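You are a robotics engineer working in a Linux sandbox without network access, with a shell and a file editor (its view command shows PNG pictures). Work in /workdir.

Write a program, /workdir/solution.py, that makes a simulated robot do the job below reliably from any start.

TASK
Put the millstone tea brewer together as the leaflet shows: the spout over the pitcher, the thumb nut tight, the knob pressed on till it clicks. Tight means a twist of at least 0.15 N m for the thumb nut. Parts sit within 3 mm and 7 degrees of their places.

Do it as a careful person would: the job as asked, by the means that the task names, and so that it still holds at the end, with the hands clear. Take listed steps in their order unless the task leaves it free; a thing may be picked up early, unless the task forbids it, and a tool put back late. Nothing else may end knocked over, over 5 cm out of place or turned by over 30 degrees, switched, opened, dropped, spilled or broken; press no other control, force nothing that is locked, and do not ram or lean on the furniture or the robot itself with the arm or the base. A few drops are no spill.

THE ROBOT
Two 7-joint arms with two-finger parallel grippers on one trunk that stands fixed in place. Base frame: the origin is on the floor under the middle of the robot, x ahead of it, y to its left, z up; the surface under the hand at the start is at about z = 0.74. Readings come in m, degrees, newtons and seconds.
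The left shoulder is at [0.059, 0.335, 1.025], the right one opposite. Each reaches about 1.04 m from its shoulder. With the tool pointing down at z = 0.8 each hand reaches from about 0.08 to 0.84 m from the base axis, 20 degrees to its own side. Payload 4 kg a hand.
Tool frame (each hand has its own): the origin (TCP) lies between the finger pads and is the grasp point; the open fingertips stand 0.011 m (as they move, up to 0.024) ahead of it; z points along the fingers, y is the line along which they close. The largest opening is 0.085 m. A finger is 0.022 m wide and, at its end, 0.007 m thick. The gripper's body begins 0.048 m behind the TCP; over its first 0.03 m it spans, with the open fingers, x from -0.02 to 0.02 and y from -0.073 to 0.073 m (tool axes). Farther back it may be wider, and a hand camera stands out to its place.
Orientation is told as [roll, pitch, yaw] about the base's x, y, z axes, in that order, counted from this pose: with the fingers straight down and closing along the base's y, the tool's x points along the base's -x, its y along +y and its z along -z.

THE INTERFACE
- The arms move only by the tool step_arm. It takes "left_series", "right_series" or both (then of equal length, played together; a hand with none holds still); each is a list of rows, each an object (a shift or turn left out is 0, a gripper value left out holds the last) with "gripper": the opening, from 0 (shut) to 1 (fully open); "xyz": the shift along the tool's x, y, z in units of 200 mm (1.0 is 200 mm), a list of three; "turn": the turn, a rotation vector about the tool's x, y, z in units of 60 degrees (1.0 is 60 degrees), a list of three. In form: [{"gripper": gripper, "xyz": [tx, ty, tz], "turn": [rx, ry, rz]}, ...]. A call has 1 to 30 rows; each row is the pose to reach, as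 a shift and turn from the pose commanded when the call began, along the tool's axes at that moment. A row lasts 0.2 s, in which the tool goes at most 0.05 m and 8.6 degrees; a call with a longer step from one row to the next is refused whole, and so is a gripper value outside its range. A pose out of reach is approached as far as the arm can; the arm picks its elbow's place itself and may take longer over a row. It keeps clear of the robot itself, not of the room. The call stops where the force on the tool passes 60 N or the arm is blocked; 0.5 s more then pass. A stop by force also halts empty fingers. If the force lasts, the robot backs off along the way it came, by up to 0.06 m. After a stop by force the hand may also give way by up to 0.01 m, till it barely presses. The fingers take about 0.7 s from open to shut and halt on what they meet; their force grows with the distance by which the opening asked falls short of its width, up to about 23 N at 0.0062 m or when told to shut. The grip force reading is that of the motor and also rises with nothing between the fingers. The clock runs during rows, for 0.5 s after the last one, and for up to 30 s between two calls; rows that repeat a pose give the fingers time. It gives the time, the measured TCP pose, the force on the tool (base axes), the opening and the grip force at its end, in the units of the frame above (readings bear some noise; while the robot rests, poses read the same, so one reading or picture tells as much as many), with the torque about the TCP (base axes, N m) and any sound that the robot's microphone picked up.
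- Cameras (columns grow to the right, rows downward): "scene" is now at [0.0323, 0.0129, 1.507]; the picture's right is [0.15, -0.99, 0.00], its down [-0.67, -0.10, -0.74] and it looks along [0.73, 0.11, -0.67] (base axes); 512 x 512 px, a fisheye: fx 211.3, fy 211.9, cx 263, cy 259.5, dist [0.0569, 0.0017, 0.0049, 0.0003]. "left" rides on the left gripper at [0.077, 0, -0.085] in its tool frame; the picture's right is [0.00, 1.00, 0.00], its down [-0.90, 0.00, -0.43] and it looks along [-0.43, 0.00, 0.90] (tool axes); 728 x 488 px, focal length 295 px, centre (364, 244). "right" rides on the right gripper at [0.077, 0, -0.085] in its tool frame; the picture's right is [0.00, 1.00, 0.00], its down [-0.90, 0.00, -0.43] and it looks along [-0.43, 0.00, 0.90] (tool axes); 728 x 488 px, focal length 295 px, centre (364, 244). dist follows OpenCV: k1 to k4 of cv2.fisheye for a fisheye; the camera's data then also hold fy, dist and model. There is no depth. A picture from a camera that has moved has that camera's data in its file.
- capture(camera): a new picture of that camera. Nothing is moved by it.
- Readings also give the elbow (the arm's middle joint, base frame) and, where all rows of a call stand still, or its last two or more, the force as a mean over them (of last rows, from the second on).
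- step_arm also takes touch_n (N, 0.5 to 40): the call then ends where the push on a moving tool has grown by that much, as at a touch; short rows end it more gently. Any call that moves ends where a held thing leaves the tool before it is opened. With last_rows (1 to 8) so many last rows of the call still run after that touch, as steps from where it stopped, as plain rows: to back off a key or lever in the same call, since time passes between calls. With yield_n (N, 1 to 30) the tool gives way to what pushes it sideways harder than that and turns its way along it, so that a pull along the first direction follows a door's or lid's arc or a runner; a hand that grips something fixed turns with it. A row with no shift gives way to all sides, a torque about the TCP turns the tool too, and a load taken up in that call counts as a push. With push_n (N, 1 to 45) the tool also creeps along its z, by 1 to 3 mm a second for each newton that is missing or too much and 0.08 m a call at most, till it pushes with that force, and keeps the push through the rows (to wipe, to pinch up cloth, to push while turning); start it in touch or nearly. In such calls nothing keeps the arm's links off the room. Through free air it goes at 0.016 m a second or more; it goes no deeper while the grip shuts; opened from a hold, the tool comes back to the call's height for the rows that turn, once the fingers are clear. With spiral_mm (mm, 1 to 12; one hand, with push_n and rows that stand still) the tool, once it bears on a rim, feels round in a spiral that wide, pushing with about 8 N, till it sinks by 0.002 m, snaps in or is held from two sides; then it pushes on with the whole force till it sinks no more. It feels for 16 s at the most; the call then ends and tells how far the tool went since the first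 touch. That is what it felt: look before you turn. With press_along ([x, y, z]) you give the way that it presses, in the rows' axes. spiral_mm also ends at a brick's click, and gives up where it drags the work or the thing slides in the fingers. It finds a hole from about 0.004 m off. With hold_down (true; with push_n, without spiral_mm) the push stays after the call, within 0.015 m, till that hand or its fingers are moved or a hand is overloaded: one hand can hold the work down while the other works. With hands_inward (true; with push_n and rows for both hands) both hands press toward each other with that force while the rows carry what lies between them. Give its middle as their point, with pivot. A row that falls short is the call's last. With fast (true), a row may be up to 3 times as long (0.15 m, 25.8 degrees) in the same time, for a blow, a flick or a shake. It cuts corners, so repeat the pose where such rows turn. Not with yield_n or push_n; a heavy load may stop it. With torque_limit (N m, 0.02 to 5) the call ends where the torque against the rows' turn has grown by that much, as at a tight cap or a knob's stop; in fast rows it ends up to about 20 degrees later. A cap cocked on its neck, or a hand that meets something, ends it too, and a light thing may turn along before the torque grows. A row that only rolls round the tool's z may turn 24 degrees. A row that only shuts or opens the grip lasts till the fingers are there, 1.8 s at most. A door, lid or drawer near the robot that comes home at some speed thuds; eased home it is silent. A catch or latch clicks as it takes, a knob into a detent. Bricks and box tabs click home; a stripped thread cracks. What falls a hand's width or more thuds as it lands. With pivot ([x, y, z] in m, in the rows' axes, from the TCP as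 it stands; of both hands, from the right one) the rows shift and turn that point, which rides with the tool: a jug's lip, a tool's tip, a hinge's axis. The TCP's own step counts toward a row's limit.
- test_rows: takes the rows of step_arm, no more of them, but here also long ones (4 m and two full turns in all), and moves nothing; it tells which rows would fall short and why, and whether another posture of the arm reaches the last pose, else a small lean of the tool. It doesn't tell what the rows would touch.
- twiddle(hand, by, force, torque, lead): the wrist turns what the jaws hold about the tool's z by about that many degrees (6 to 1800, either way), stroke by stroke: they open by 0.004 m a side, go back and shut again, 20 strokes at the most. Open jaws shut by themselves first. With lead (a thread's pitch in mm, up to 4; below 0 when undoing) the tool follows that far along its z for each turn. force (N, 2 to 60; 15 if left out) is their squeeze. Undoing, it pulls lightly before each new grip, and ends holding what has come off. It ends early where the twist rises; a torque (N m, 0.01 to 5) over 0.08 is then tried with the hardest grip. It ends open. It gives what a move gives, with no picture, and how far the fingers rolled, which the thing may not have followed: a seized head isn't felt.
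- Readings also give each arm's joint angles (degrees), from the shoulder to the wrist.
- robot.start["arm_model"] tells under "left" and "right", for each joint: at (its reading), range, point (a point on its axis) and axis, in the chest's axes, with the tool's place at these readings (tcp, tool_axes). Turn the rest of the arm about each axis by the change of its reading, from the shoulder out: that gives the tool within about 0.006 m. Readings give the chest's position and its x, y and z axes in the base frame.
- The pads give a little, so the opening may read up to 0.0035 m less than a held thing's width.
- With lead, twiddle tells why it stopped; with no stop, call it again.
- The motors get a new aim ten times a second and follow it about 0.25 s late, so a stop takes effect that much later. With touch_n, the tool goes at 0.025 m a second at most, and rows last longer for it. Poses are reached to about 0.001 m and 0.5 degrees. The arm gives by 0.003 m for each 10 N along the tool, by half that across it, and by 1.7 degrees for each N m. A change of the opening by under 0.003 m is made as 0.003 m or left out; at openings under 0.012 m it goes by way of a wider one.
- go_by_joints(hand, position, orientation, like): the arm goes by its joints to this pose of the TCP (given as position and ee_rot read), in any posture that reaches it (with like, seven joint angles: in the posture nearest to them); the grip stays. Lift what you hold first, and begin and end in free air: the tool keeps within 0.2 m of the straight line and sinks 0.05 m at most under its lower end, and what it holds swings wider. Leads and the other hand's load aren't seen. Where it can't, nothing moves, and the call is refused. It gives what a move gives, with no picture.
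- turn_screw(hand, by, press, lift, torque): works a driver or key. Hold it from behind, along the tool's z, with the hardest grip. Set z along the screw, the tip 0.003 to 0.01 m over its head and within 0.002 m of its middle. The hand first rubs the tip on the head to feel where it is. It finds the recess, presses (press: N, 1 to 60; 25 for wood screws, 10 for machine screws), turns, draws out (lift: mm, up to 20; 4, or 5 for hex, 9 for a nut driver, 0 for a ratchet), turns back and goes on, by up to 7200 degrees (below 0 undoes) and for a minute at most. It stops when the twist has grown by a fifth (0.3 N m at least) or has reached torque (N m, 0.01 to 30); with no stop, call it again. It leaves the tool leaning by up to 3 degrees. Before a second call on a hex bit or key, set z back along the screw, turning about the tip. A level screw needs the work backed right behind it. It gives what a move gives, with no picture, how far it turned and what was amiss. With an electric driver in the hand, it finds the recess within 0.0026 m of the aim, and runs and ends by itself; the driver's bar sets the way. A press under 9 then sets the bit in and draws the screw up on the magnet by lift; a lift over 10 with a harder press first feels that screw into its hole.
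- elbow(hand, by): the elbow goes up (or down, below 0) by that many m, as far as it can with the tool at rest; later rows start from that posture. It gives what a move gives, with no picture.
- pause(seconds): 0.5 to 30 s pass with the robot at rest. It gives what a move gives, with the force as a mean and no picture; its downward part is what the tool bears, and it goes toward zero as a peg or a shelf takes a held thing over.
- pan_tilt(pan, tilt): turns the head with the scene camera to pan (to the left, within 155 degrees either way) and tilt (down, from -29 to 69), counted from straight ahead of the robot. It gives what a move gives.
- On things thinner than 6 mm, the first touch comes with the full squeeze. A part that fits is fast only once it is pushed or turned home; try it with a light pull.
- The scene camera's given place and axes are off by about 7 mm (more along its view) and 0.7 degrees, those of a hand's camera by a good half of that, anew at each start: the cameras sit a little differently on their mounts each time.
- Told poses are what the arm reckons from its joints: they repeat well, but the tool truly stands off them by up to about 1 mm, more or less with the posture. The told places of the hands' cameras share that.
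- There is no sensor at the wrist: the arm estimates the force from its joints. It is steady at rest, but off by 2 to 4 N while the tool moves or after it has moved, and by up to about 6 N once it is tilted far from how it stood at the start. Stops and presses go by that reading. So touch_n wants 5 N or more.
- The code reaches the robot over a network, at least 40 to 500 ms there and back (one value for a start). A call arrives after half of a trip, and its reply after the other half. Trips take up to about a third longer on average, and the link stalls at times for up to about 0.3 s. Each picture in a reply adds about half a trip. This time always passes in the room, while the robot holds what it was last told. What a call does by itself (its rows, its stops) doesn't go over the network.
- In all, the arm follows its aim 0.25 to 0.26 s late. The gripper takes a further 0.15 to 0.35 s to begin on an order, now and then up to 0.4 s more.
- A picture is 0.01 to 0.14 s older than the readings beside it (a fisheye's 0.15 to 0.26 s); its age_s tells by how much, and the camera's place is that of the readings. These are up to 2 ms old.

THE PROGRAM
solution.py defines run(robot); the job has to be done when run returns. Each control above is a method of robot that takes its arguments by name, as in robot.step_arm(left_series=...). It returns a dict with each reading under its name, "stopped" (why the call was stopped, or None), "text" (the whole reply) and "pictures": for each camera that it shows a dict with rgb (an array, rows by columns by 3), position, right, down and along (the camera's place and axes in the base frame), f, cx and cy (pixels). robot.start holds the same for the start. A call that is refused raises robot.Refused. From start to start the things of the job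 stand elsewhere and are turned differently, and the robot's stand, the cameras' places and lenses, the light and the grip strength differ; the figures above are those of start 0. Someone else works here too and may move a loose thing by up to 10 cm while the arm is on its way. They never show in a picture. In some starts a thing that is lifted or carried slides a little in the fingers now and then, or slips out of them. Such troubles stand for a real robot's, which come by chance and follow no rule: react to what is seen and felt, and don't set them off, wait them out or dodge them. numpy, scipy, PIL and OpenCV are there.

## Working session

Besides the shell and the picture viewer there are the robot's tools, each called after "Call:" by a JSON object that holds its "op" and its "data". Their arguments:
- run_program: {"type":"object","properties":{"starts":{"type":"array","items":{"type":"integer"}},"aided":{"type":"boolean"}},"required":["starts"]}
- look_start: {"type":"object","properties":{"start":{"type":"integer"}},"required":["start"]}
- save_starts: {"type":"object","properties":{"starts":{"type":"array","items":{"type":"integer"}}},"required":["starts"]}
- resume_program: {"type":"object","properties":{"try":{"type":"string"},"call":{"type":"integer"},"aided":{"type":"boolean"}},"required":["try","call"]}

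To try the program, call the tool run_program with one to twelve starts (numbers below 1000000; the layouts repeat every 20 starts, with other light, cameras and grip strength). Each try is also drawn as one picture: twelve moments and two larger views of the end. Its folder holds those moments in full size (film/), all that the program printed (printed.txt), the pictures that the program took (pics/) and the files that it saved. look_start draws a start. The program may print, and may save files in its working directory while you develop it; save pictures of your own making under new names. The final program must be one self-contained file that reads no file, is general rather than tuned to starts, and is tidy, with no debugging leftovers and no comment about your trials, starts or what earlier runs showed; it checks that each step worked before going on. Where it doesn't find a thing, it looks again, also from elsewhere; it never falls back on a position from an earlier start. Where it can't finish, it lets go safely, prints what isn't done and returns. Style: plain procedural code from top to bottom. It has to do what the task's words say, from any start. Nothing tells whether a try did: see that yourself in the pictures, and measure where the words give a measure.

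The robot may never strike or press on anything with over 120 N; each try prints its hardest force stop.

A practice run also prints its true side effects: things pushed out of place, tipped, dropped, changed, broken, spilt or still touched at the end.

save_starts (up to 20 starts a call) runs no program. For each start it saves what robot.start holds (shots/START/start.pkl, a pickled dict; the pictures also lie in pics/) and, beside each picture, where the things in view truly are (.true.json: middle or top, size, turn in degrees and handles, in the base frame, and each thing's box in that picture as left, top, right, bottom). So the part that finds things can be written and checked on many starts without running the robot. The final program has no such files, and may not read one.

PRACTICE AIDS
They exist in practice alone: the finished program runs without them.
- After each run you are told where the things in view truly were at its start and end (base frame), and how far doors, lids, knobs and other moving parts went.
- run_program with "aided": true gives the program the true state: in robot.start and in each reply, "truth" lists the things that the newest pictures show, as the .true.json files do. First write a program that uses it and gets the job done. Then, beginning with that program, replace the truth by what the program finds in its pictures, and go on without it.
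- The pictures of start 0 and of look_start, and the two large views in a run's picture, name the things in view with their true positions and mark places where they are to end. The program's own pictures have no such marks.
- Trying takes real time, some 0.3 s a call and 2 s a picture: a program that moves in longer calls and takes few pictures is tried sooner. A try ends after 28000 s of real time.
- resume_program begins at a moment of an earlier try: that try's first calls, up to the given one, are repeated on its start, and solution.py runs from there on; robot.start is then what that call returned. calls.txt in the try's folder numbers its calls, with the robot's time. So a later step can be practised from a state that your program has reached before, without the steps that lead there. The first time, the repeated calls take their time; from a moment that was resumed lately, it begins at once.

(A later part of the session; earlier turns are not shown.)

View /workdir/pics/z.png

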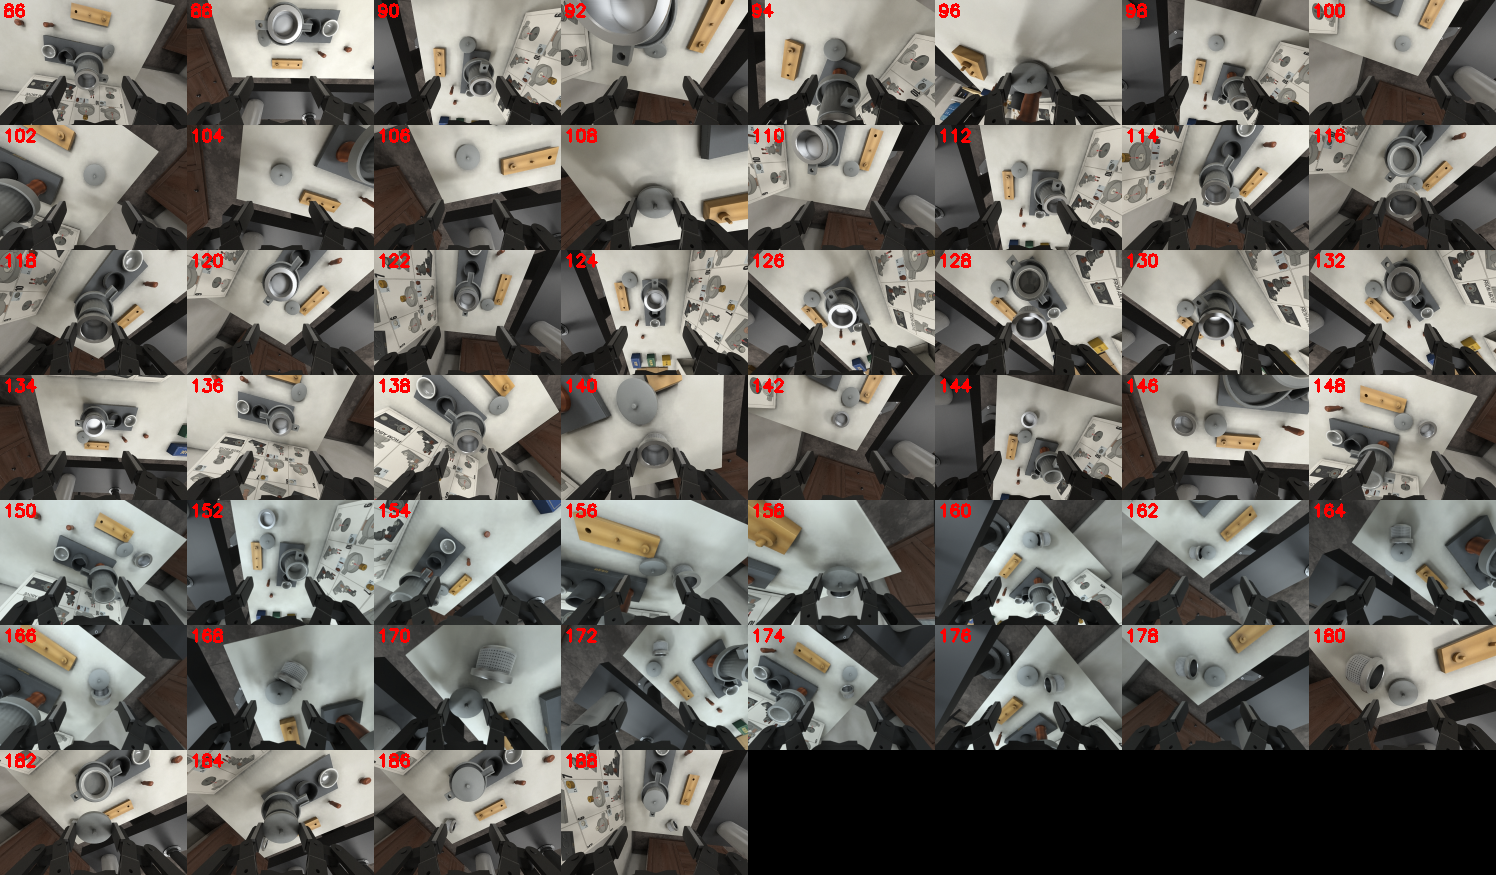

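```bash
cd /workdir; sed -n '/^def make_view/,/^def project/p' src/20*; sed -n '/^def belief/,/^$/p;/^def calibrate/,/^$/p;/^def with_lip_found/,/^$/p' src/[23]0*; grep -n "^def " src/30*
```

```text
def make_view(picture, hand, tool, width, load=None):
    """A picture with its brightness and colour channels, its field of edge directions and its geometry."""
    rgb = np.asarray(picture["rgb"], np.float32)
    r, g, b = cv2.split(rgb)
    grey = cv2.GaussianBlur((r + 2 * g + b) / 4, (0, 0), 0.7)
    image = np.dstack([grey, cv2.GaussianBlur(np.dstack([r - g, (r + g) / 2 - b]) * 0.6, (0, 0), 1.0)])
    field = edge_field(image)
    power = np.abs(field)
    faint = np.maximum(2.5 * np.sqrt(np.median(power)), 0.8 + 0.012 * cv2.blur(grey, (7, 7)))
    told = np.eye(4)
    told[:3] = np.c_[picture["right"], picture["down"], picture["along"], 1000 * np.asarray(picture["position"])]
    told[:3, :3] = Rotation.from_matrix(told[:3, :3]).as_matrix()
    view = dict(rgb=rgb, image=image, field=(field / (power + faint ** 2)).astype(np.complex64), faint=faint,
                told=told, hand=hand, tool=tool, width=width, f=picture["f"], free=np.ones_like(grey),
                centre=np.array([picture["cx"], picture["cy"]]) - 0.5,
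                held={load["name"]: tool @ load["grip"]} if load else {})
    for box in finger_boxes(width) + PALM_BOXES:
        pixels = project(view, apply(tool, corners(np.add(box, [-3, 3, -3, 3, 0, 3]))))
        cv2.fillConvexPoly(view["free"], cv2.convexHull(np.clip(pixels, -9999, 9999).astype(np.int32)), 0)
    low, high = np.percentile(grey[view["free"] > 0], [70, 92])
    view["white"] = rgb[(grey >= low) & (grey <= high)].mean(0)
    return view


def in_frame(view, pixels, margin=3):
    return np.all((pixels >= margin) & (pixels <= np.array(view["field"].shape[::-1]) - 1 - margin), axis=-1)


def sample(image, pixels):
    """The image's values at a two-dimensional array of pixel positions."""
    if np.iscomplexobj(image):
        return sample(image[..., None].view(np.float32), pixels).view(np.complex64)[..., 0]
    return cv2.remap(image, np.clip(pixels, -9, 9999).astype(np.float32), None, cv2.INTER_LINEAR)


def crossing(starts, end, box):
    """From where to where, as shares of the way, the lines from the starts to the end run through a box."""
    way = end - starts
    way[np.abs(way) < 1e-9] = 1e-9
    a, b = (np.array(box[0::2]) - starts) / way, (np.array(box[1::2]) - starts) / way
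    return np.maximum(np.minimum(a, b).max(-1), 0), np.minimum(np.maximum(a, b).min(-1), 1)


def behind_hand(view, points):
    to_tool = inverse(view["tool"])
    starts, eye = apply(to_tool, points), apply(to_tool, camera_of(view)[:3, 3])
    hidden = np.zeros(len(points), bool)
    for box in finger_boxes(view["width"]) + PALM_BOXES:
        enter, leave = crossing(starts, eye, np.add(box, [-1, 1, -1, 1, -1, 1]))
        hidden |= enter < leave
    return hidden


def behind_thing(view, points, name, where):
    shape, to_thing = SHAPES[name], inverse(where)
    starts, eye = apply(to_thing, points), apply(to_thing, camera_of(view)[:3, 3])
    enter, leave = crossing(starts, eye, shape["bounds"])
    hidden = enter < leave
    if hidden.any():
        shares = np.linspace(enter[hidden], leave[hidden], 40)[..., None]
        hidden[hidden] = in_solid(shape, starts[hidden] + shares * (eye - starts[hidden])).any(0)
    return hidden


def silhouette(shape, eye):
    """The points at which a turned surface faces away from the eye, and its normals there."""
    r, z, nr, nz = shape["flank"].T
    cosine = (nr * r - nz * (eye[2] - z)) / (nr * np.hypot(eye[0], eye[1]) + 1e-9)
    r, z, nr, nz = np.tile(shape["flank"][np.abs(cosine) < 1].T, 2)
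    half = np.arccos(cosine[np.abs(cosine) < 1])
    a = np.arctan2(eye[1], eye[0]) + np.r_[half, -half]
    points, tangents, before, after = shape["bends"]
    turning = ((eye - points) * before).sum(1) * ((eye - points) * after).sum(1) < 0
    normals = unit(np.cross(tangents, eye - points))
    normals *= np.sign((normals * before).sum(1))[:, None]
    return (np.vstack([np.c_[r * np.cos(a), r * np.sin(a), z], points[turning]]),
            np.vstack([np.c_[nr * np.cos(a), nr * np.sin(a), nz], normals[turning]]))


def outline(view, name, where, others):
    """The points of a thing's edges and silhouette that the view shows, and their normals in the picture.

    With None for the others, only the thing itself hides any of them.
    """
    shape, camera = SHAPES[name], camera_of(view)
    eye = apply(inverse(where), camera[:3, 3])
    points, outward = shape["points"], shape["outward"]
    normals = np.cross(shape["tangents"], eye - points)
    if "flank" in shape:
        rim, facing = silhouette(shape, eye)
        points, normals, outward = np.vstack([points, rim]), np.vstack([normals, facing]), np.vstack([outward, facing])
    normals = normals * np.sign((normals * outward).sum(1) + 1e-9)[:, None]
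    points, lifted = apply(where, points), apply(where, points + 0.45 * outward)
    seen = ~behind_thing(view, lifted, name, where)
    if others is not None:
        seen[seen] = in_frame(view, project(view, points[seen])) & ~behind_hand(view, points[seen])
        for other, place in {**others, **view["held"]}.items():
            if other != name:
                seen[seen] = ~behind_thing(view, points[seen] + [0, 0, 1], other, place)
    return points[seen], unit((normals[seen] @ where[:3, :3].T @ camera[:3, :3])[:, :2])


# ---------------------------------------------------------------- fitting shapes to pictures

def agreement(view, pixels, normals):
    """How well the picture's edges run along an outline, from -1 to 1 for each point."""
    return (sample(view["field"], pixels) * (normals[..., 0] - 1j * normals[..., 1]) ** 2).real


def support(views, name, where, others):
    """The mean agreement along a thing's outline; 0 if too little of it is in view."""
    found = [np.zeros(10)]
    for view in views:
        points, normals = outline(view, name, where, others)
        if len(points):
            found.append(agreement(view, project(view, points)[None], normals)[0])
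    return np.concatenate(found).mean()


def grid(a, b, reach, step):
    """Shifts along the directions a and b, within a circle."""
    u = np.arange(-int(reach / step), int(reach / step) + 1) * step
    return np.array([i * np.asarray(a) + j * np.asarray(b) for i in u for j in u if np.hypot(i, j) <= reach], float)


def level_grid(reach, step):
    return grid([1, 0, 0], [0, 1, 0], reach, step)


def cube_grid(reach, step):
    u = np.arange(-reach, reach + 0.01, step)
    return np.stack(np.meshgrid(u, u, u), -1).reshape(-1, 3)


def turns_within(where, reach, step):
    """The pose turned about its own axis, by steps to both sides."""
    return [where @ pose(yaw=a) for a in sorted(np.arange(-reach, reach + 0.01, step), key=abs)]


def search(views, name, guesses, shifts, others, doubt=0.4):
    """Of the guessed poses, each tried with all the shifts, the one that accounts for the most edges."""
    best, best_score = guesses[0], -np.inf
    for guess in guesses:
        score = np.zeros(len(shifts))
        for view in views:
            points, normals = outline(view, name, guess, others)
            if len(points):
                score += (agreement(view, project(view, points + shifts[:, None]), normals) - doubt).sum(1)
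        score -= 0.01 * np.linalg.norm(shifts, axis=1)
        if score.max() > best_score:
            best, best_score = pose(*shifts[score.argmax()]) @ guess, score.max()
    return best


def edge_offsets(view, pixels, normals, reach):
    """How far along each normal the nearest clear edge lies (pixels), and how much it counts."""
    steps = np.arange(-reach - 1, reach + 1.01, 0.5)
    across = pixels[:, None] + steps[:, None] * normals[:, None]
    along = (normals[:, ::-1] * [1, -1])[:, None]
    values = sum(sample(view["image"], across + k * along) for k in (-1, 0, 1)) / 3
    slope = np.linalg.norm(values[:, 2:] - values[:, :-2], axis=2)
    before, here, after, steps = slope[:, :-2], slope[:, 1:-1], slope[:, 2:], steps[2:-2]
    rating = np.sqrt(here) * ((here >= before) & (here > after)) * np.exp(-0.7 * (steps / reach) ** 2)
    best = np.arange(len(pixels)), rating.argmax(1)
    before, here, after = before[best], here[best], after[best]
    fine = np.clip(0.25 * (after - before) / np.maximum(2 * here - before - after, 1e-6), -0.25, 0.25)
    faint = sample(view["faint"], pixels[None])[0]
    return steps[best[1]] + fine, (rating[best] > 0) * here ** 2 / (here ** 2 + 4 * faint ** 2 + 1e-6)


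def balanced(normals):
    """Weights by which all directions of an outline count about alike."""
    weights = 1 / (((normals @ normals[::4].T) ** 2 > 0.9).mean(1) + 0.05)
    return weights / weights.mean()


def exactness(views, name, where, others):
    """The share of a thing's outline that has a clear edge within about a pixel."""
    found = [np.zeros(20)]
    for view in views:
        points, normals = outline(view, name, where, others)
        if len(points):
            miss, weight = edge_offsets(view, project(view, points), normals, 4)
            found.append(weight * np.exp(-miss ** 2) * balanced(normals))
    return np.concatenate(found).mean()


def edge_equations(view, points, normals, reach):
    """Weighted edge offsets, and how each changes as its point moves (per mm, base axes)."""
    pixels = project(view, points)
    miss, weight = edge_offsets(view, pixels, normals, reach)
    weight = np.sqrt(weight) / (1 + (miss / (0.5 * reach)) ** 2)
    rates = np.stack([((project(view, points + 0.1 * e) - pixels) * normals).sum(1) / 0.1 for e in np.eye(3)], 1)
    return miss * weight, rates * weight[:, None]


def with_turns(rates, arms):
    return np.c_[rates, np.radians(np.cross(arms, rates))]


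def refine(views, name, guess, slack, others, prior=None, axes=np.eye(3), reaches=(3, 2, 1.5)):
    """Fits a pose to the edges. slack is how far it may well differ from the prior along and about the axes."""
    where, prior = guess, guess if prior is None else prior
    stiffness = np.kron(np.eye(2), axes.T) * (2.0 / np.array(slack, float))[:, None]
    for reach in reaches:
        outlines = [(view, *outline(view, name, where, others)) for view in views]
        first = inverse(where)
        for _ in range(3):
            rows, misses = [stiffness], [stiffness @ offset(where, prior)]
            for view, points, normals in outlines:
                if len(points):
                    moved = apply(where @ first, points)
                    miss, rates = edge_equations(view, moved, normals, reach)
                    rows.append(with_turns(rates, moved - where[:3, 3]))
                    misses.append(miss)
            where = nudged(where, np.linalg.lstsq(np.vstack(rows), np.concatenate(misses), rcond=None)[0])
    return where


def best_fit(views, name, guesses, slack, others, **options):
    fits = [refine(views, name, guess, slack, others, **options) for guess in guesses]
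    return max(fits, key=lambda where: support(views, name, where, others))


def calibrate(hand, views, things):
    """Corrects how a hand's camera sits, so that the things stand at one place each in all its views."""
    names = list(things)
    size = 6 + 3 * len(names)
    stiffness = np.diag([0.5, 0.5, 0.5, 4, 4, 4] + [0.3] * (size - 6))
    for scope, reach in (22, 6), (12, 5), (6, 4), (0, 3), (0, 2), (0, 1.5), (0, 1.5):
        rows, misses = [stiffness], [stiffness[:, :6] @ offset(WORLD["mount"][hand], np.eye(4))]
        for view in views:
            for name in names if reach <= 2 else ["base"]:
                seen = things[name]
                if scope:
                    seen = search([view], name, turns_within(seen, 2, 1), level_grid(scope, 1.2), things)
                points, normals = outline(view, name, seen, things)
                if len(points):
                    miss, rates = edge_equations(view, points, normals, reach)
                    row, axes, k = np.zeros((len(points), size)), view["told"][:3, :3], 6 + 3 * names.index(name)
                    row[:, :6] = -with_turns(rates @ axes, (points - camera_of(view)[:3, 3]) @ axes)
                    row[:, k:k + 3] = with_turns(rates, points - seen[:3, 3])[:, [0, 1, 5]]
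                    rows.append(row)
                    misses.append(miss + row[:, k:k + 3] @ offset(things[name], seen)[[0, 1, 5]])
        step = np.linalg.lstsq(np.vstack(rows), np.concatenate(misses), rcond=None)[0]
        WORLD["mount"][hand] = nudged(WORLD["mount"][hand], step[:6])
        for name, (x, y, turn) in zip(names, step[6:].reshape(-1, 3)):
            things[name] = nudged(things[name], [x, y, 0, 0, 0, turn])
def calibrate(hand, views, things):
    """Corrects how a hand's camera sits, so that the things stand at one place each in all its views."""
    names = list(things)
    size = 6 + 3 * len(names)
    stiffness = np.diag([0.5, 0.5, 0.5, 4, 4, 4] + [0.3] * (size - 6))
    for scope, reach in (22, 6), (12, 5), (6, 4), (0, 3), (0, 2), (0, 1.5), (0, 1.5):
        rows, misses = [stiffness], [stiffness[:, :6] @ offset(WORLD["mount"][hand], np.eye(4))]
        for view in views:
            for name in names if reach <= 2 else ["base"]:
                seen = things[name]
                if scope:
                    seen = search([view], name, turns_within(seen, 2, 1), level_grid(scope, 1.2), things)
                points, normals = outline(view, name, seen, things)
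                if len(points):
                    miss, rates = edge_equations(view, points, normals, reach)
                    row, axes, k = np.zeros((len(points), size)), view["told"][:3, :3], 6 + 3 * names.index(name)
                    row[:, :6] = -with_turns(rates @ axes, (points - camera_of(view)[:3, 3]) @ axes)
                    row[:, k:k + 3] = with_turns(rates, points - seen[:3, 3])[:, [0, 1, 5]]
                    rows.append(row)
                    misses.append(miss + row[:, k:k + 3] @ offset(things[name], seen)[[0, 1, 5]])
        step = np.linalg.lstsq(np.vstack(rows), np.concatenate(misses), rcond=None)[0]
        WORLD["mount"][hand] = nudged(WORLD["mount"][hand], step[:6])
        for name, (x, y, turn) in zip(names, step[6:].reshape(-1, 3)):
            things[name] = nudged(things[name], [x, y, 0, 0, 0, turn])

def with_lip_found(views, name, where):
    """The pose turned so that the part's lip, if it has one, lies where the rim's edges slant to a point."""
    if "lip" not in SHAPES[name] or tilt_of(where) > 10:
        return where
    points = plan_points((-30, 30, -30, 30), SHAPES[name]["height"], 0.5)
    spots = points @ [1, 1j, 0]
    slant = (plan_edges(views, apply(where, points)) * np.exp(-2j * np.angle(spots))).imag

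def belief(views, name, where, others):
    """How sure it is that the thing stands there: about 0.7 where it does, under 0.3 where it doesn't."""
    return support(views, name, where, others) * ramp(colour_fit(views, name, where), 0.05, 0.5)

19:def plan_edges(views, points):
31:def with_lip_found(views, name, where):
47:def match_edges(field, edges, step):
57:def peaks(score, count):
63:def ramp(value, none, full):
67:def likeness(view, pixels, colour):
81:def plan_colour(views, points, colour):
91:def colour_fit(views, name, where):
97:def belief(views, name, where, others):
102:def turns_of(name, where, step):
106:def find_slab(views, name, area):
126:def find_leaflet(views, base):
147:def resting_heights(name, x, y):
160:def candidates(views, name, area, others):
185:def overlaps(name, where, things):
190:def find_parts(views, names, area):
201:def obstacles(things, without=None):
207:def stencil(view, points, size):
215:def unexplained(view, things, softness):
225:def attitudes(name, step):
231:def is_sunk(name, where, things, play):
239:def is_off_leaflet(points):
244:def sightings(views, name, centre, top):
273:def settled(name, where):
286:def tumbled_poses(views, name, middle):
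293:def find_fallen(views, name, area, sure):
339:def seat_of(name, things=None):
345:def misfit(views, name):
361:def is_seated(miss, proud=0.0, leeway=1.0):
```

```bash
cd /workdir; cat src/30_find.py
```

```text
# ---------------------------------------------------------------- finding things

STANDING, LOOSE = (5, 5, 0.2, 0.05, 0.05, 10), (8, 8, 8, 20, 20, 20)
CELL = 70.0
WORK_AREA = (150, 850, -450, 600)
LEAFLET_LEAN, LEAFLET_RULES, LEAFLET_LENGTH = 17.3, (13, 100, 187, 275), 306

# The level circles (radius, height) by which each part is first picked out.
RINGS = {
    "pillar": [(20.5, 72), (20.9, 11)], "pitcher": [(24.7, 48), (25, 6)], "cup": [(23.5, 27)],
    "bed": [(45.4, 20), (41.9, 20)], "washer": [(14.5, 3), (3.4, 5)], "nut": [(12.9, 11), (3.2, 13)],
    "bowl": [(29.8, 62), (24.7, 61)], "basket": [(28.2, 36), (21, 37)], "lid": [(29, 14)],
    "handle": [(7.2, 47), (6.7, 15)], "knob": [(10, 13)],
}


def plan_edges(views, points):
    """The mean edge field of the views, redrawn from above on a level grid of points."""
    total, count = 0, 0.5
    for view in views:
        pixels = project(view, points)
        free = cv2.erode(sample(view["free"], pixels), np.ones((5, 5)))
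        field = edge_field(cv2.GaussianBlur(sample(view["image"], pixels), (0, 0), 0.7))
        total = total + free * field / (np.abs(field) + 2 * sample(view["faint"], pixels) ** 2 + 1e-6)
        count = count + free
    return (total / count).astype(np.complex64)


def with_lip_found(views, name, where):
    """The pose turned so that the part's lip, if it has one, lies where the rim's edges slant to a point."""
    if "lip" not in SHAPES[name] or tilt_of(where) > 10:
        return where
    points = plan_points((-30, 30, -30, 30), SHAPES[name]["height"], 0.5)
    spots = points @ [1, 1j, 0]
    slant = (plan_edges(views, apply(where, points)) * np.exp(-2j * np.angle(spots))).imag

    def score(yaw):
        off = wrap(np.angle(spots, deg=True) - yaw)
        rim = (np.abs(np.abs(spots) - LIP_RADIUS - lip_bulge(off)) < 2.3) & (np.abs(off) < LIP_SPREAD)
        return (slant * np.tanh(off / 3) * (1 - (off / LIP_SPREAD) ** 2))[rim].sum()

    return where @ pose(yaw=max(sorted(range(-180, 180), key=abs), key=score))


def match_edges(field, edges, step):
    """How well level edges (points and tangents) agree with the field, for each place of their origin."""
    half = int(np.abs(edges[:, :2]).max() / step) + 2
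    kernel = np.zeros((2 * half + 1, 2 * half + 1), np.complex64)
    col, row = np.round(edges[:, :2] / step).astype(int).T + half
    np.add.at(kernel, (row, col), -(edges[:, 3] + 1j * edges[:, 4]) ** 2 / len(edges))
    return sum(cv2.filter2D(part(field).copy(), -1, part(kernel).copy(), borderType=cv2.BORDER_CONSTANT)
               for part in (np.real, np.imag))


def peaks(score, count):
    rows, cols = np.nonzero(score >= cv2.dilate(score, np.ones((11, 11))))
    order = np.argsort(-score[rows, cols])[:count]
    return list(zip(rows[order], cols[order]))


def ramp(value, none, full):
    return np.clip((value - none) / (full - none), 0, 1)


def likeness(view, pixels, colour):
    """How well the pixels fit a kind of colour, from 0 to 1, judged against the table's white."""
    r, g, b = np.moveaxis(np.log((sample(view["rgb"], pixels) + 6) / (view["white"] + 6)), -1, 0)
    tint = np.maximum(np.maximum(r, g), b) - np.minimum(np.minimum(r, g), b)
    if colour == "wood":
        return ramp(r - g, 0.1, 0.22) * ramp((r - g) - (g - b), -0.15, 0)
    if colour == "brass":
        return ramp(g - b, 0.15, 0.3) * ramp((g - b) - (r - g), -0.05, 0.08) * ramp(r - g, -0.05, 0.03)
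    if colour == "vivid":
        return ramp(tint, 0.25, 0.45)
    shade = {"dark": ramp(g, -0.3, -0.55), "grey": ramp(g, -1.5, -1.0), "white": ramp(g, -0.7, -0.35)}[colour]
    return ramp(tint, 0.45, 0.28) * shade


def plan_colour(views, points, colour):
    """The share of the views in which each point has that kind of colour."""
    total, count = 0, 0.1
    for view in views:
        pixels = project(view, points)
        free = sample(view["free"], pixels)
        total, count = total + free * likeness(view, pixels, colour), count + free
    return (total / count).astype(np.float32)


def colour_fit(views, name, where):
    hull = SHAPES[name]["hull"][::7]
    points = apply(where, hull + 0.25 * (hull.mean(0) - hull))
    return plan_colour(views, points[None], SHAPES[name]["colour"]).mean()


def belief(views, name, where, others):
    """How sure it is that the thing stands there: about 0.7 where it does, under 0.3 where it doesn't."""
    return support(views, name, where, others) * ramp(colour_fit(views, name, where), 0.05, 0.5)


def turns_of(name, where, step):
    return [where @ pose(yaw=a) for a in np.arange(0, max(SHAPES[name]["period"], 1), step)]


def find_slab(views, name, area):
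    """The best pose for the base or the holder, and the belief in it."""
    x0, x1, y0, y1, _, top = SHAPES[name]["boxes"][0]
    points = plan_points(area, TABLE + top, 3.0)
    field = plan_edges(views, points)
    tint = cv2.blur(plan_colour(views, points, SHAPES[name]["colour"]), (9, 9))
    rim = np.array([(x0, y0, 0), (x1, y0, 0), (x1, y1, 0), (x0, y1, 0)], float)
    yaws, scores = np.arange(0, 180, 3.0), []
    for yaw in yaws:
        c = apply(pose(yaw=yaw), rim)
        scores.append(tint * match_edges(field, np.vstack([line(c[k - 1], c[k]) for k in range(4)]), 3.0))
    found = []
    for cell in peaks(np.max(scores, 0), 3):
        for flip in range(0, SHAPES[name]["period"], 180):
            guess = pose(*points[cell][:2], TABLE, yaws[np.argmax([s[cell] for s in scores])] + flip)
            fits = [refine([view], name, guess, STANDING, {}, reaches=(7, 4, 2)) for view in views]
            found.append((guess, np.mean(sorted(belief([v], name, f, {}) for v, f in zip(views, fits))[-2:])))
    return max(found, key=lambda item: item[1])


def find_leaflet(views, base):
    """The leaflet's plane, from its ruled lines: a pose at its foot with x pointing into it and z up its face."""
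    fields = [cv2.GaussianBlur(v["field"][..., None].view(np.float32) * v["free"][..., None], (0, 0), 1.5)
              for v in views]
    rules = np.array([(0, y, z) for z in LEAFLET_RULES for y in np.linspace(-160, 160, 24)])
    best, best_score = None, -1.0
    for yaw in np.arange(-80, 80.1, 1.0):
        facing = pose(*base[:3, 3], yaw)
        planes = [facing @ pose(x=x, pitch=LEAFLET_LEAN) for x in np.arange(70, 300, 3.0)]
        points, total, count = np.array([apply(plane, rules) for plane in planes]), 0, 40
        for view, field in zip(views, fields):
            pixels = project(view, points)
            along = unit(project(view, points + facing[:3, 1]) - pixels) @ [1, -1j]
            paper = likeness(view, project(view, points - 6 * planes[0][:3, 2]), "white")
            total = total - (paper * (sample(field, pixels) @ [1, 1j] * along ** 2).real).sum(1)
            count = count + sample(view["free"], pixels).sum(1)
        if (total / count).max() > best_score:
            best, best_score = planes[(total / count).argmax()], (total / count).max()
    return best, best_score


def resting_heights(name, x, y):
    """The heights at which a loose part may rest there."""
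    things, heights = WORLD["things"], [TABLE]
    u, v, _ = apply(inverse(things["base"]), [x, y, TABLE])
    if abs(u) < 110 and abs(v) < 50:
        sunk = any(np.hypot(u - centre, v) < radius + 2 - SHAPES[name]["radius"]
                   for centre, radius, *_ in SHAPES["base"]["bores"])
        heights = [TABLE + (14 if sunk else 18)]
    if "holder" in things and in_box(*apply(inverse(things["holder"]), [x, y, TABLE + 1]), SHAPES["holder"]["bounds"]):
        heights = [TABLE + 18, TABLE + 26]
    return heights


def candidates(views, name, area, others):
    """Places in the area where the part may stand upright, each with the belief in it."""
    found = []
    for level in (0, 16, 26) if SHAPES[name]["radius"] < 15 else (0, 17):
        score = 0
        for radius, z in RINGS[name]:
            points = plan_points(area, TABLE + level + z, 2.0)
            tint = cv2.blur(plan_colour(views, points, SHAPES[name]["colour"]), (7, 7))
            score = score + match_edges(plan_edges(views, points), circle(radius, 0), 2.0) * tint
        cells = [c for c in peaks(score, 30)
                 if any(abs(z - TABLE - level) < 4 for z in resting_heights(name, *points[c][:2]))]
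        for cell in cells[:5]:
            z = min(resting_heights(name, *points[cell][:2]), key=lambda h: abs(h - TABLE - level))
            found.append((score[cell], pose(*points[cell][:2], z)))
    found.sort(key=lambda item: -item[0])
    fits = []
    for score, guess in found[:5]:
        if score > 0.5 * found[0][0]:
            where = search(views, name, [guess], level_grid(4, 1), others)
            where = search(views, name, turns_of(name, where, 6), np.zeros((1, 3)), {})
            where = with_lip_found(views, name, refine(views, name, where, STANDING, others, reaches=(2.5, 1.5)))
            fits.append((where, belief(views, name, where, others)))
    return fits


def overlaps(name, where, things):
    return any(apart(where, place) < RINGS[name][0][0] + RINGS[other][0][0] - 4
               for other, place in things.items() if other != name and other in RINGS)


def find_parts(views, names, area):
    """Enters those of the named parts that the views show, the surest first."""
    things = WORLD["things"]
    for name in names:
        things.pop(name, None)
    found = [(sure, name, where) for name in names for where, sure in candidates(views, name, area, things)]
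    for sure, name, where in sorted(found, key=lambda item: -item[0]):
        if sure > 0.4 and name not in things and not overlaps(name, where, things):
            things[name] = where


def obstacles(things, without=None):
    """Points on everything that the hand has to keep off."""
    clouds = [apply(where, SHAPES[name]["cloud"]) for name, where in things.items() if name != without]
    return np.vstack(clouds + WORLD["scenery"])


def stencil(view, points, size):
    """A mask of the picture that is 0 within that many pixels round the points, and 1 elsewhere."""
    mask, pixels = np.ones(view["free"].shape, np.uint8), project(view, points)
    col, row = np.round(pixels[in_frame(view, pixels)]).astype(int).T
    mask[row, col] = 0
    return cv2.erode(mask, np.ones((2 * size + 1, 2 * size + 1)))


def unexplained(view, things, softness):
    """The view with a softened field of those edges that the known things and the clutter don't account for."""
    known = np.vstack([outline(view, name, where, things)[0] for name, where in things.items()])
    clutter = np.vstack([WORLD["clutter"] + [0, 0, z] for z in range(-30, 15, 10)])
    field = view["field"] * view["free"] * stencil(view, known, 1) * stencil(view, clutter, 7)
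    field = field[..., None].view(np.float32)
    field = cv2.GaussianBlur(field, (0, 0), softness) - 0.6 * cv2.GaussianBlur(field, (0, 0), 10)
    return dict(view, field=field.view(np.complex64)[..., 0])


def attitudes(name, step):
    """The ways a part may lie, each with its middle at the origin and its lip, spout or lug to the side."""
    return [pose(yaw=yaw, roll=tilt) @ pose(z=-SHAPES[name]["height"] / 2) for tilt in range(0, 181, step)
            for yaw in np.linspace(0, 360, int(360 / step * np.sin(np.radians(tilt))) + 1, endpoint=False)]


def is_sunk(name, where, things, play):
    """Whether a part at that pose would reach into the table or into other things by more than the play."""
    points = apply(where, SHAPES[name]["hull"][::5])
    points += play * unit(points.mean(0) - points) + [0, 0, play / 2]
    return points[:, 2].min() < TABLE or any(in_solid(SHAPES[other], apply(inverse(place), points)).mean() > 0.04
                                             for other, place in things.items() if apart(where, place) < 170)


def is_off_leaflet(points):
    """Whether the points lie in front of the leaflet, whose pictures may look like parts."""
    return apply(inverse(WORLD["leaflet"]), points)[..., 0] < -10


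def sightings(views, name, centre, top):
    """Scores and poses for a part with its middle in the cell round the centre, resting no higher than top."""
    middles = centre + cube_grid(CELL / 2, 2.5)[None]
    views = [v for v in views if np.linalg.norm(camera_of(v)[:3, 3] - centre) < 450
             and sample(v["free"], project(v, middles)).mean() > 0.3]
    if len(views) < 2:
        return []
    tint = plan_colour(views, middles, SHAPES[name]["colour"])
    middles = middles[(tint > 0.3) & is_off_leaflet(middles)]
    window, found = plan_points((-120, 121, -120, 121), 0, 2.0)[..., :2], []
    fields = [sample(v["field"], project(v, centre) + window) for v in views]
    for attitude in attitudes(name, 15):
        foot = middles[:, 2] + apply(attitude, SHAPES[name]["hull"])[:, 2].min()
        spots, score = middles[(foot > TABLE - 5) & (foot < top + 4)], 0
        if len(spots):
            for view, field in zip(views, fields):
                points, normals = outline(view, name, pose(*centre) @ attitude, None)
                tangents = np.sqrt(balanced(normals))[:, None] * normals @ [[0, 0, 1], [0, -1, 0]]
                match = match_edges(field, np.c_[project(view, points) - project(view, centre), tangents], 2.0)
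                score = score + sample(match, (project(view, spots[None]) - project(view, centre)) / 2 + 60)[0]
            found.append((score.max() / (len(views) + 0.5), pose(*spots[score.argmax()]) @ attitude))
    found.sort(key=lambda item: -item[0])
    clear = []
    for score, guess in found[:30]:
        lifts = (z for z in (0, 6) if len(clear) < 10 and not is_sunk(name, raised(guess, z), WORLD["things"], 5))
        clear += [(score, raised(guess, z)) for z in islice(lifts, 1)]
    return clear


def settled(name, where):
    """The pose near by in which the part rests on a level surface, if there is one; else the pose as it is."""
    middle, hinge = middle_of(name, where), unit(np.cross([0, 0, 1], where[:3, 2]))
    tilts = np.round(tilt_of(where)) - tilt_of(where) + np.arange(-7, 7.1, 0.5)
    poses = [nudged(middle, np.r_[0, 0, 0, tilt * hinge]) @ inverse(middle) @ where for tilt in tilts]
    feet = [apply(m, SHAPES[name]["hull"])[:, 2].min() for m in poses]
    best = np.argmax(feet)
    for level in TABLE, *resting_heights(name, *middle[:2, 3]):
        if 0 < best < len(tilts) - 1 and abs(feet[best] - level) < 2.2:
            return raised(poses[best], level - feet[best])
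    return where


def tumbled_poses(views, name, middle):
    """Of all the ways a part may lie with its middle about there, those that fit best."""
    things = WORLD["things"]
    poses = [search(views, name, [pose(*middle) @ turn], cube_grid(5, 2), {}) for turn in attitudes(name, 14)]
    return sorted(poses, key=lambda where: exactness(views, name, where, things))[-12:]


def find_fallen(views, name, area, sure):
    """Enters a part anew that may lie in any way and on anything, if the views show it."""
    things, found, height = WORLD["things"], [], SHAPES[name]["height"]
    if name in things:
        found.append((np.inf, things.pop(name)))
    strange, cloud = [unexplained(view, things, max(1.2, RINGS[name][0][0] / 14)) for view in views], obstacles(things)
    cloud = cloud[is_off_leaflet(cloud) & (cloud[:, 2] < TABLE + 175)]
    for x, y, _ in plan_points(area, 0, CELL).reshape(-1, 3) + CELL / 2:
        top = cloud[np.abs(cloud[:, :2] - [x, y]).max(1) < CELL / 2 + 25, 2].max(initial=TABLE)
        for z in np.arange(TABLE, top + 30, CELL):
            cell = sightings(strange, name, np.array([x, y, z + CELL / 2]), top)
            found += [(score * 0.95 ** rank, guess) for rank, (score, guess) in enumerate(cell)]
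    if not found:
        return

    def worth(where):
        in_clutter = np.any(np.linalg.norm(WORLD["clutter"] - where[:3, 3], axis=1) < 20)
        if in_clutter or not is_off_leaflet(middle_of(name, where)[:3, 3]):
            return 0.0
        trust = 1 - 0.3 * sum(is_sunk(name, where, things, play) for play in (3, 6, 8))
        return trust * exactness(views, name, where, things) * ramp(belief(strange, name, where, things), 0.05, 0.25)

    def best_of(guesses):
        fits = [refine(views, name, guess, LOOSE, things, reaches=r) for guess in guesses for r in ((5, 3), (2, 1.5))]
        fits.sort(key=worth)
        spun = [search(views, name, turns_of(name, fit, 4), np.zeros((1, 3)), things, 0.2) for fit in fits[-8:]]
        return max(spun + [refine(views, name, guess, LOOSE, things) for guess in spun], key=worth)

    guesses, middles = [guess for _, guess in sorted(found, key=lambda item: -item[0])], []
    for middle in (middle_of(name, guess)[:3, 3] for guess in guesses):
        if len(middles) < 10 and all(np.linalg.norm(middle - other) > 20 for other in middles):
            middles.append(middle)
    where = best_of(guesses[:40] + tumbled_poses(views, name, middles[0]))
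    for middle in middles[1:]:
        if worth(where) < 0.45:
            where = max(where, best_of(tumbled_poses(views, name, middle)), key=worth)
    where = best_of([where] + [turned_over(name, where @ pose(z=z)) for z in range(-21, 22, 3)])
    dbg('fallen', name, where, worth(where), belief(strange, name, where, things))
    if worth(where) > sure:
        if "ends_alike" in SHAPES[name] and tilt_of(where) > 90:
            where = turned_over(name, where)
        x, y, z = middle_of(name, where)[:3, 3]
        level = refine(views, name, pose(x, y, z - height / 2, yaw_of(where)), (5, 5, 5, 0.05, 0.05, 10), things)
        things[name] = settled(name, level if tilt_of(where) < 25 and worth(level) > 0.88 * worth(where) else where)


def seat_of(name, things=None):
    """Where a part belongs. The base sets which way the parts face; the handle goes where the bowl's lug is."""
    things, on = things or WORLD["things"], FITS[name]["on"]
    return pose(*things[on][:3, 3], yaw_of(things["bowl" if name == "handle" else "base"])) @ FITS[name]["seat"]


def misfit(views, name):
    """How a part truly sits, as a step from its seat; None if it isn't seen there."""
    things, period, seat = WORLD["things"], SHAPES[name]["period"], seat_of(name)
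    heights = {3, 6, FITS[name]["depth"], FITS[name].get("proud", 0)}
    guesses = turns_within(seat, 12.5 * bool(period), 2.5) + [raised(seat, z) for z in heights]
    found = best_fit(views, name, guesses, (5, 5, 3, 3, 3, 5 if period else 0.01), things, reaches=(4, 2.5, 1.5))
    askew = best_fit(views, name, [search(views, name, [seat], cube_grid(9, 3), things), found], LOOSE, things,
                     reaches=(6, 4, 2.5, 1.5))
    dbg('askew', offset(found, askew), exactness(views, name, found, things), exactness(views, name, askew, things))
    if exactness(views, name, askew, things) > exactness(views, name, found, things) + 0.15:
        found = askew
    found = with_lip_found(views, name, found)
    dbg('inspect', name, offset(seat, found), support(views, name, found, things), te(name, found))
    return (seat, offset(seat, found)) if support(views, name, found, things) > 0.4 else (seat, None)


def is_seated(miss, proud=0.0, leeway=1.0):
    if miss is None:
        return False
    x, y, z, roll, pitch, yaw = miss / leeway
    return np.hypot(x, y) < 2.7 and -2.7 < z < proud + 2.7 and np.hypot(roll, pitch) < 4.5 and abs(yaw) < 5.5
```

```bash
cd /workdir; cat src/50_survey.py; cat runs/041_start203/printed.txt
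```

```text
# ---------------------------------------------------------------- looking over the table

PARTS = ("pillar", "pitcher", "cup", "bed", "washer", "nut", "bowl", "basket", "lid", "handle", "knob")


def area_round(where, reach):
    x, y = where[:2, 3]
    return max(x - reach, WORK_AREA[0]), min(x + reach, WORK_AREA[1]), y - reach, y + reach


def loose_parts():
    held = [load["name"] for load in WORLD["load"].values()]
    return [name for name in PARTS if name not in WORLD["done"] + held]


def raise_hands():
    """Lifts both hands above the leaflet's top."""
    for hand in HANDS:
        move(hand, at_height(tool_of(hand), HIGH - 20))


def find_base():
    """Looks down from above the leaflet's top till the base and the leaflet's plane are found."""
    views = []
    for spots in ([("right", 450, -250), ("left", 450, 200), ("left", 400, 0)],
                  [("left", 330, 100), ("left", 520, 300), ("left", 400, 420), ("right", 480, -50)]):
        for hand, x, y in spots:
            travel(hand, upright(x, y, HIGH, yaw_for(hand, x, y, -150)))
            views.append(look(hand))
        base, sure = find_slab(views, "base", WORK_AREA)
        if sure > 0.45:
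            break
    else:
        raise Trouble("the base is not in sight")
    leaflet, _ = find_leaflet(views, base)
    face = [(-4, y, z) for y in np.arange(-700, 500, 10) for z in np.linspace(0, LEAFLET_LENGTH + 6, 30)]
    wall = [(10, y, z) for y in np.arange(-1000, 1000, 40) for z in np.arange(-280, 480, 40)]
    WORLD["scenery"] += [apply(leaflet, face), apply(leaflet @ pose(z=LEAFLET_LENGTH, pitch=-LEAFLET_LEAN), wall)]
    WORLD.update(leaflet=leaflet, facing=pose(*base[:3, 3], yaw_of(leaflet)))
    WORLD["things"] = {"base": base}
    return views


def look_over(hand, spots, height=190.0):
    """A view of each spot (a point, and how far the wrist is wound), or from as near to it as the arm gets."""
    views = []
    for spot, wound in spots:
        inward = unit(np.array([380 - spot[0], 100 * SIDE[hand] - spot[1], 0]))
        points = [spot + pull * inward for pull in range(0, 300, 20)]
        tools = (viewpoint(point, height + lift, yaw_for(hand, *point[:2], wound), behind=60)
                 for point in points for lift in (0, 40, 80))
        views += look_from(hand, tools, FULL_OPENING, 25)
    if not views:
        regain_posture(hand)
        raise Trouble(f"the {hand} hand gets to no place to look from")
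    return views


def look_round(hand, where, height):
    """Views of one place from four sides, beginning with the nearer end of the wrist's range."""
    windings = (-140, -55, 30, 115)[::1 if winding_now(hand) * SIDE[hand] < 0 else -1]
    return look_over(hand, [(where[:3, 3], wound) for wound in windings], height)


def tour(hand):
    """Views of the base and what stands round it, from several sides. A camera's first tour calibrates it."""
    stops = (-60, 180, -150), (-60, 0, -145), (-60, -220, -110), (-30, -220, -30), (-70, -60, 45), (-50, 120, 100)
    views = look_over(hand, [(apply(WORLD["facing"], [x, y * SIDE[hand], 0]), wound) for x, y, wound in stops])
    if hand not in WORLD["calibrated"]:
        calibrate(hand, views, WORLD["things"])
        WORLD["calibrated"].add(hand)
    return views


def note_clutter(views):
    """Adds the coloured boxes that are no part of the brewer to what the hands keep off."""
    points = plan_points(area_round(WORLD["facing"], 560), TABLE + 30, 8.0)
    points = points[plan_colour(views, points, "vivid") > 0.6]
    for name, where in WORLD["things"].items():
        points = points[np.linalg.norm(points[:, :2] - where[:2, 3], axis=1) > SHAPES[name]["radius"] + 30]
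    WORLD["scenery"] += [points + [0, 0, 14], points - [0, 0, 10]]
    WORLD["clutter"] = points


def find_holder(views, area):
    holder, sure = find_slab(views, "holder", area)
    if sure > 0.45:
        WORLD["things"]["holder"] = refine(views, "holder", holder, STANDING, {})


def survey():
    """Finds the base, the leaflet, the holder and the parts, and calibrates the left camera on them."""
    high_views, things = find_base(), WORLD["things"]
    views = tour("left") + [view for view in high_views if view["hand"] == "left"]
    area = area_round(things["base"], 400)
    find_holder(views, area)
    find_parts(views, PARTS, area)
    calibrate("left", views, things)
    missing = [name for name in PARTS if name not in things]
    if missing:
        find_parts(views + tour("right"), missing, area_round(things["base"], 480))
    note_clutter(views + [view for view in high_views if view["hand"] == "right"])
    spread = cv2.convexHull(np.float32([where[:2, 3] for where in things.values()]))
    WORLD["spots"] = [p for p in plan_points(area, TABLE, 15.0).reshape(-1, 3)
                      if cv2.pointPolygonTest(spread, tuple(p[:2]), False) > 0]


def take_stock():
    """Keeps at the survey till it works."""
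    for _ in range(3):
        try:
            return survey()
        except Trouble as trouble:
            print(f"{trouble}; looking again")
    raise Stuck("the things on the table could not be made out")


def is_gone(view, name, where):
    """Whether the view should show the thing there, and doesn't."""
    things = WORLD["things"]
    if len(outline(view, name, where, things)[0]) < 80 or apart(where, camera_of(view)) > 300:
        return False
    return support([view], name, search([view], name, [where], level_grid(3, 1.5), things), things) < 0.2


def note_changes(views):
    """Loses the loose parts that most of the views miss, and tells which. The holder is found anew at once."""
    things = WORLD["things"]
    gone = [name for name in loose_parts() + ["holder"]
            if name in things and sum(is_gone(view, name, things[name]) for view in views) > len(views) / 3]
    if "holder" in gone:
        find_holder(views, area_round(things[gone.pop()], 200))
    for name in gone:
        lose(name)
    return gone


def expect_no_change(views):
    gone = note_changes(views)
    if gone:
        raise Trouble(f"the {gone[0]} is not where it was")


def find_in_seat(views, name):
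    """Enters a part that has dropped right into its seat. False if it hasn't."""
    if FITS[name]["on"] in ["base"] + WORLD["done"]:
        seat, miss = misfit(views, name)
        if miss is not None and belief(views, name, nudged(seat, miss), WORLD["things"]) > 0.55:
            WORLD["things"][name] = nudged(seat, miss)
    return name in WORLD["things"]


def confirm(hand, name):
    """Looks from close by how a part lies that may have tumbled. False if it isn't there after all."""
    middle = middle_of(name, WORLD["things"][name])
    find_fallen(look_round(hand, middle, 115), name, area_round(middle, CELL / 2 - 1), 0.3)
    return name in WORLD["things"]


def seek(name):
    """Looks for a part round its last place, then over the whole table, with one hand and then the other."""
    things, views = WORLD["things"], []
    was, fallen = WORLD["lost"].pop(name, (WORLD["facing"], False))
    near, far = sorted(HANDS, key=lambda hand: hand != WORLD["working"])
    for hand, everywhere in (near, False), (near, True), (far, True):
        views += tour(hand) if everywhere else look_round(hand, at_height(was, TABLE), 215)
        area = area_round(things["base"], 450) if everywhere else area_round(was, 174)
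        note_changes(views)
        if fallen and find_in_seat(views, name):
            break
        find_parts(views, [name], area)
        if name in things and (not fallen or confirm(hand, name)):
            break
        find_fallen(views, name, area, 0.25)
        if name in things and confirm(hand, name):
            break
    if "ends_alike" in SHAPES[name] and name in things and things[name][:3, 2] @ was[:3, 2] < -0.2:
        things[name] = turned_over(name, things[name])


def follow_base():
    """Finds the base anew, and with it the parts that are mounted on it."""
    things, views = WORLD["things"], tour(WORLD["working"])
    found, _ = find_slab(views, "base", area_round(things["base"], 280))
    found = found @ pose(yaw=180 * (abs(wrap(yaw_of(found) - yaw_of(things["base"]))) > 90))
    found = refine(views, "base", found, STANDING, {}, reaches=(6, 4, 2, 1.5))
    moved = {name: found @ inverse(things["base"]) @ things[name] for name in ["base"] + WORLD["done"]}
    if support(views, "base", found, moved) > 0.45:
        things.update(moved)
    note_changes(views)


def find_what_moved(needed):
    if WORLD.pop("base moved", False):
        follow_base()
    if needed not in WORLD["things"]:
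        seek(needed)
    for name in list(WORLD["lost"]):
        seek(name)
    if needed not in WORLD["things"]:
        raise Stuck(f"the {needed} is nowhere in sight")


def begin(robot):
    for shape in SHAPES.values():
        prepare_shape(shape)
    WORLD.update(robot=robot, last=robot.start, mount={hand: np.eye(4) for hand in HANDS}, calibrated=set(),
                 things={}, lost={}, load={}, scenery=[np.zeros((0, 3))], facing=np.eye(4), working=None, done=[],
                 shut=dict.fromkeys(HANDS, False))
the pitcher is not where it was; trying again
the lid slipped from the fingers; trying again
the lid slipped from the fingers; trying again
the lid does not sit right; trying again
the lid does not sit right; trying again
the lid does not sit right; trying again
Stopped: the lid could not be placed
Not done: lid, handle, knob
```

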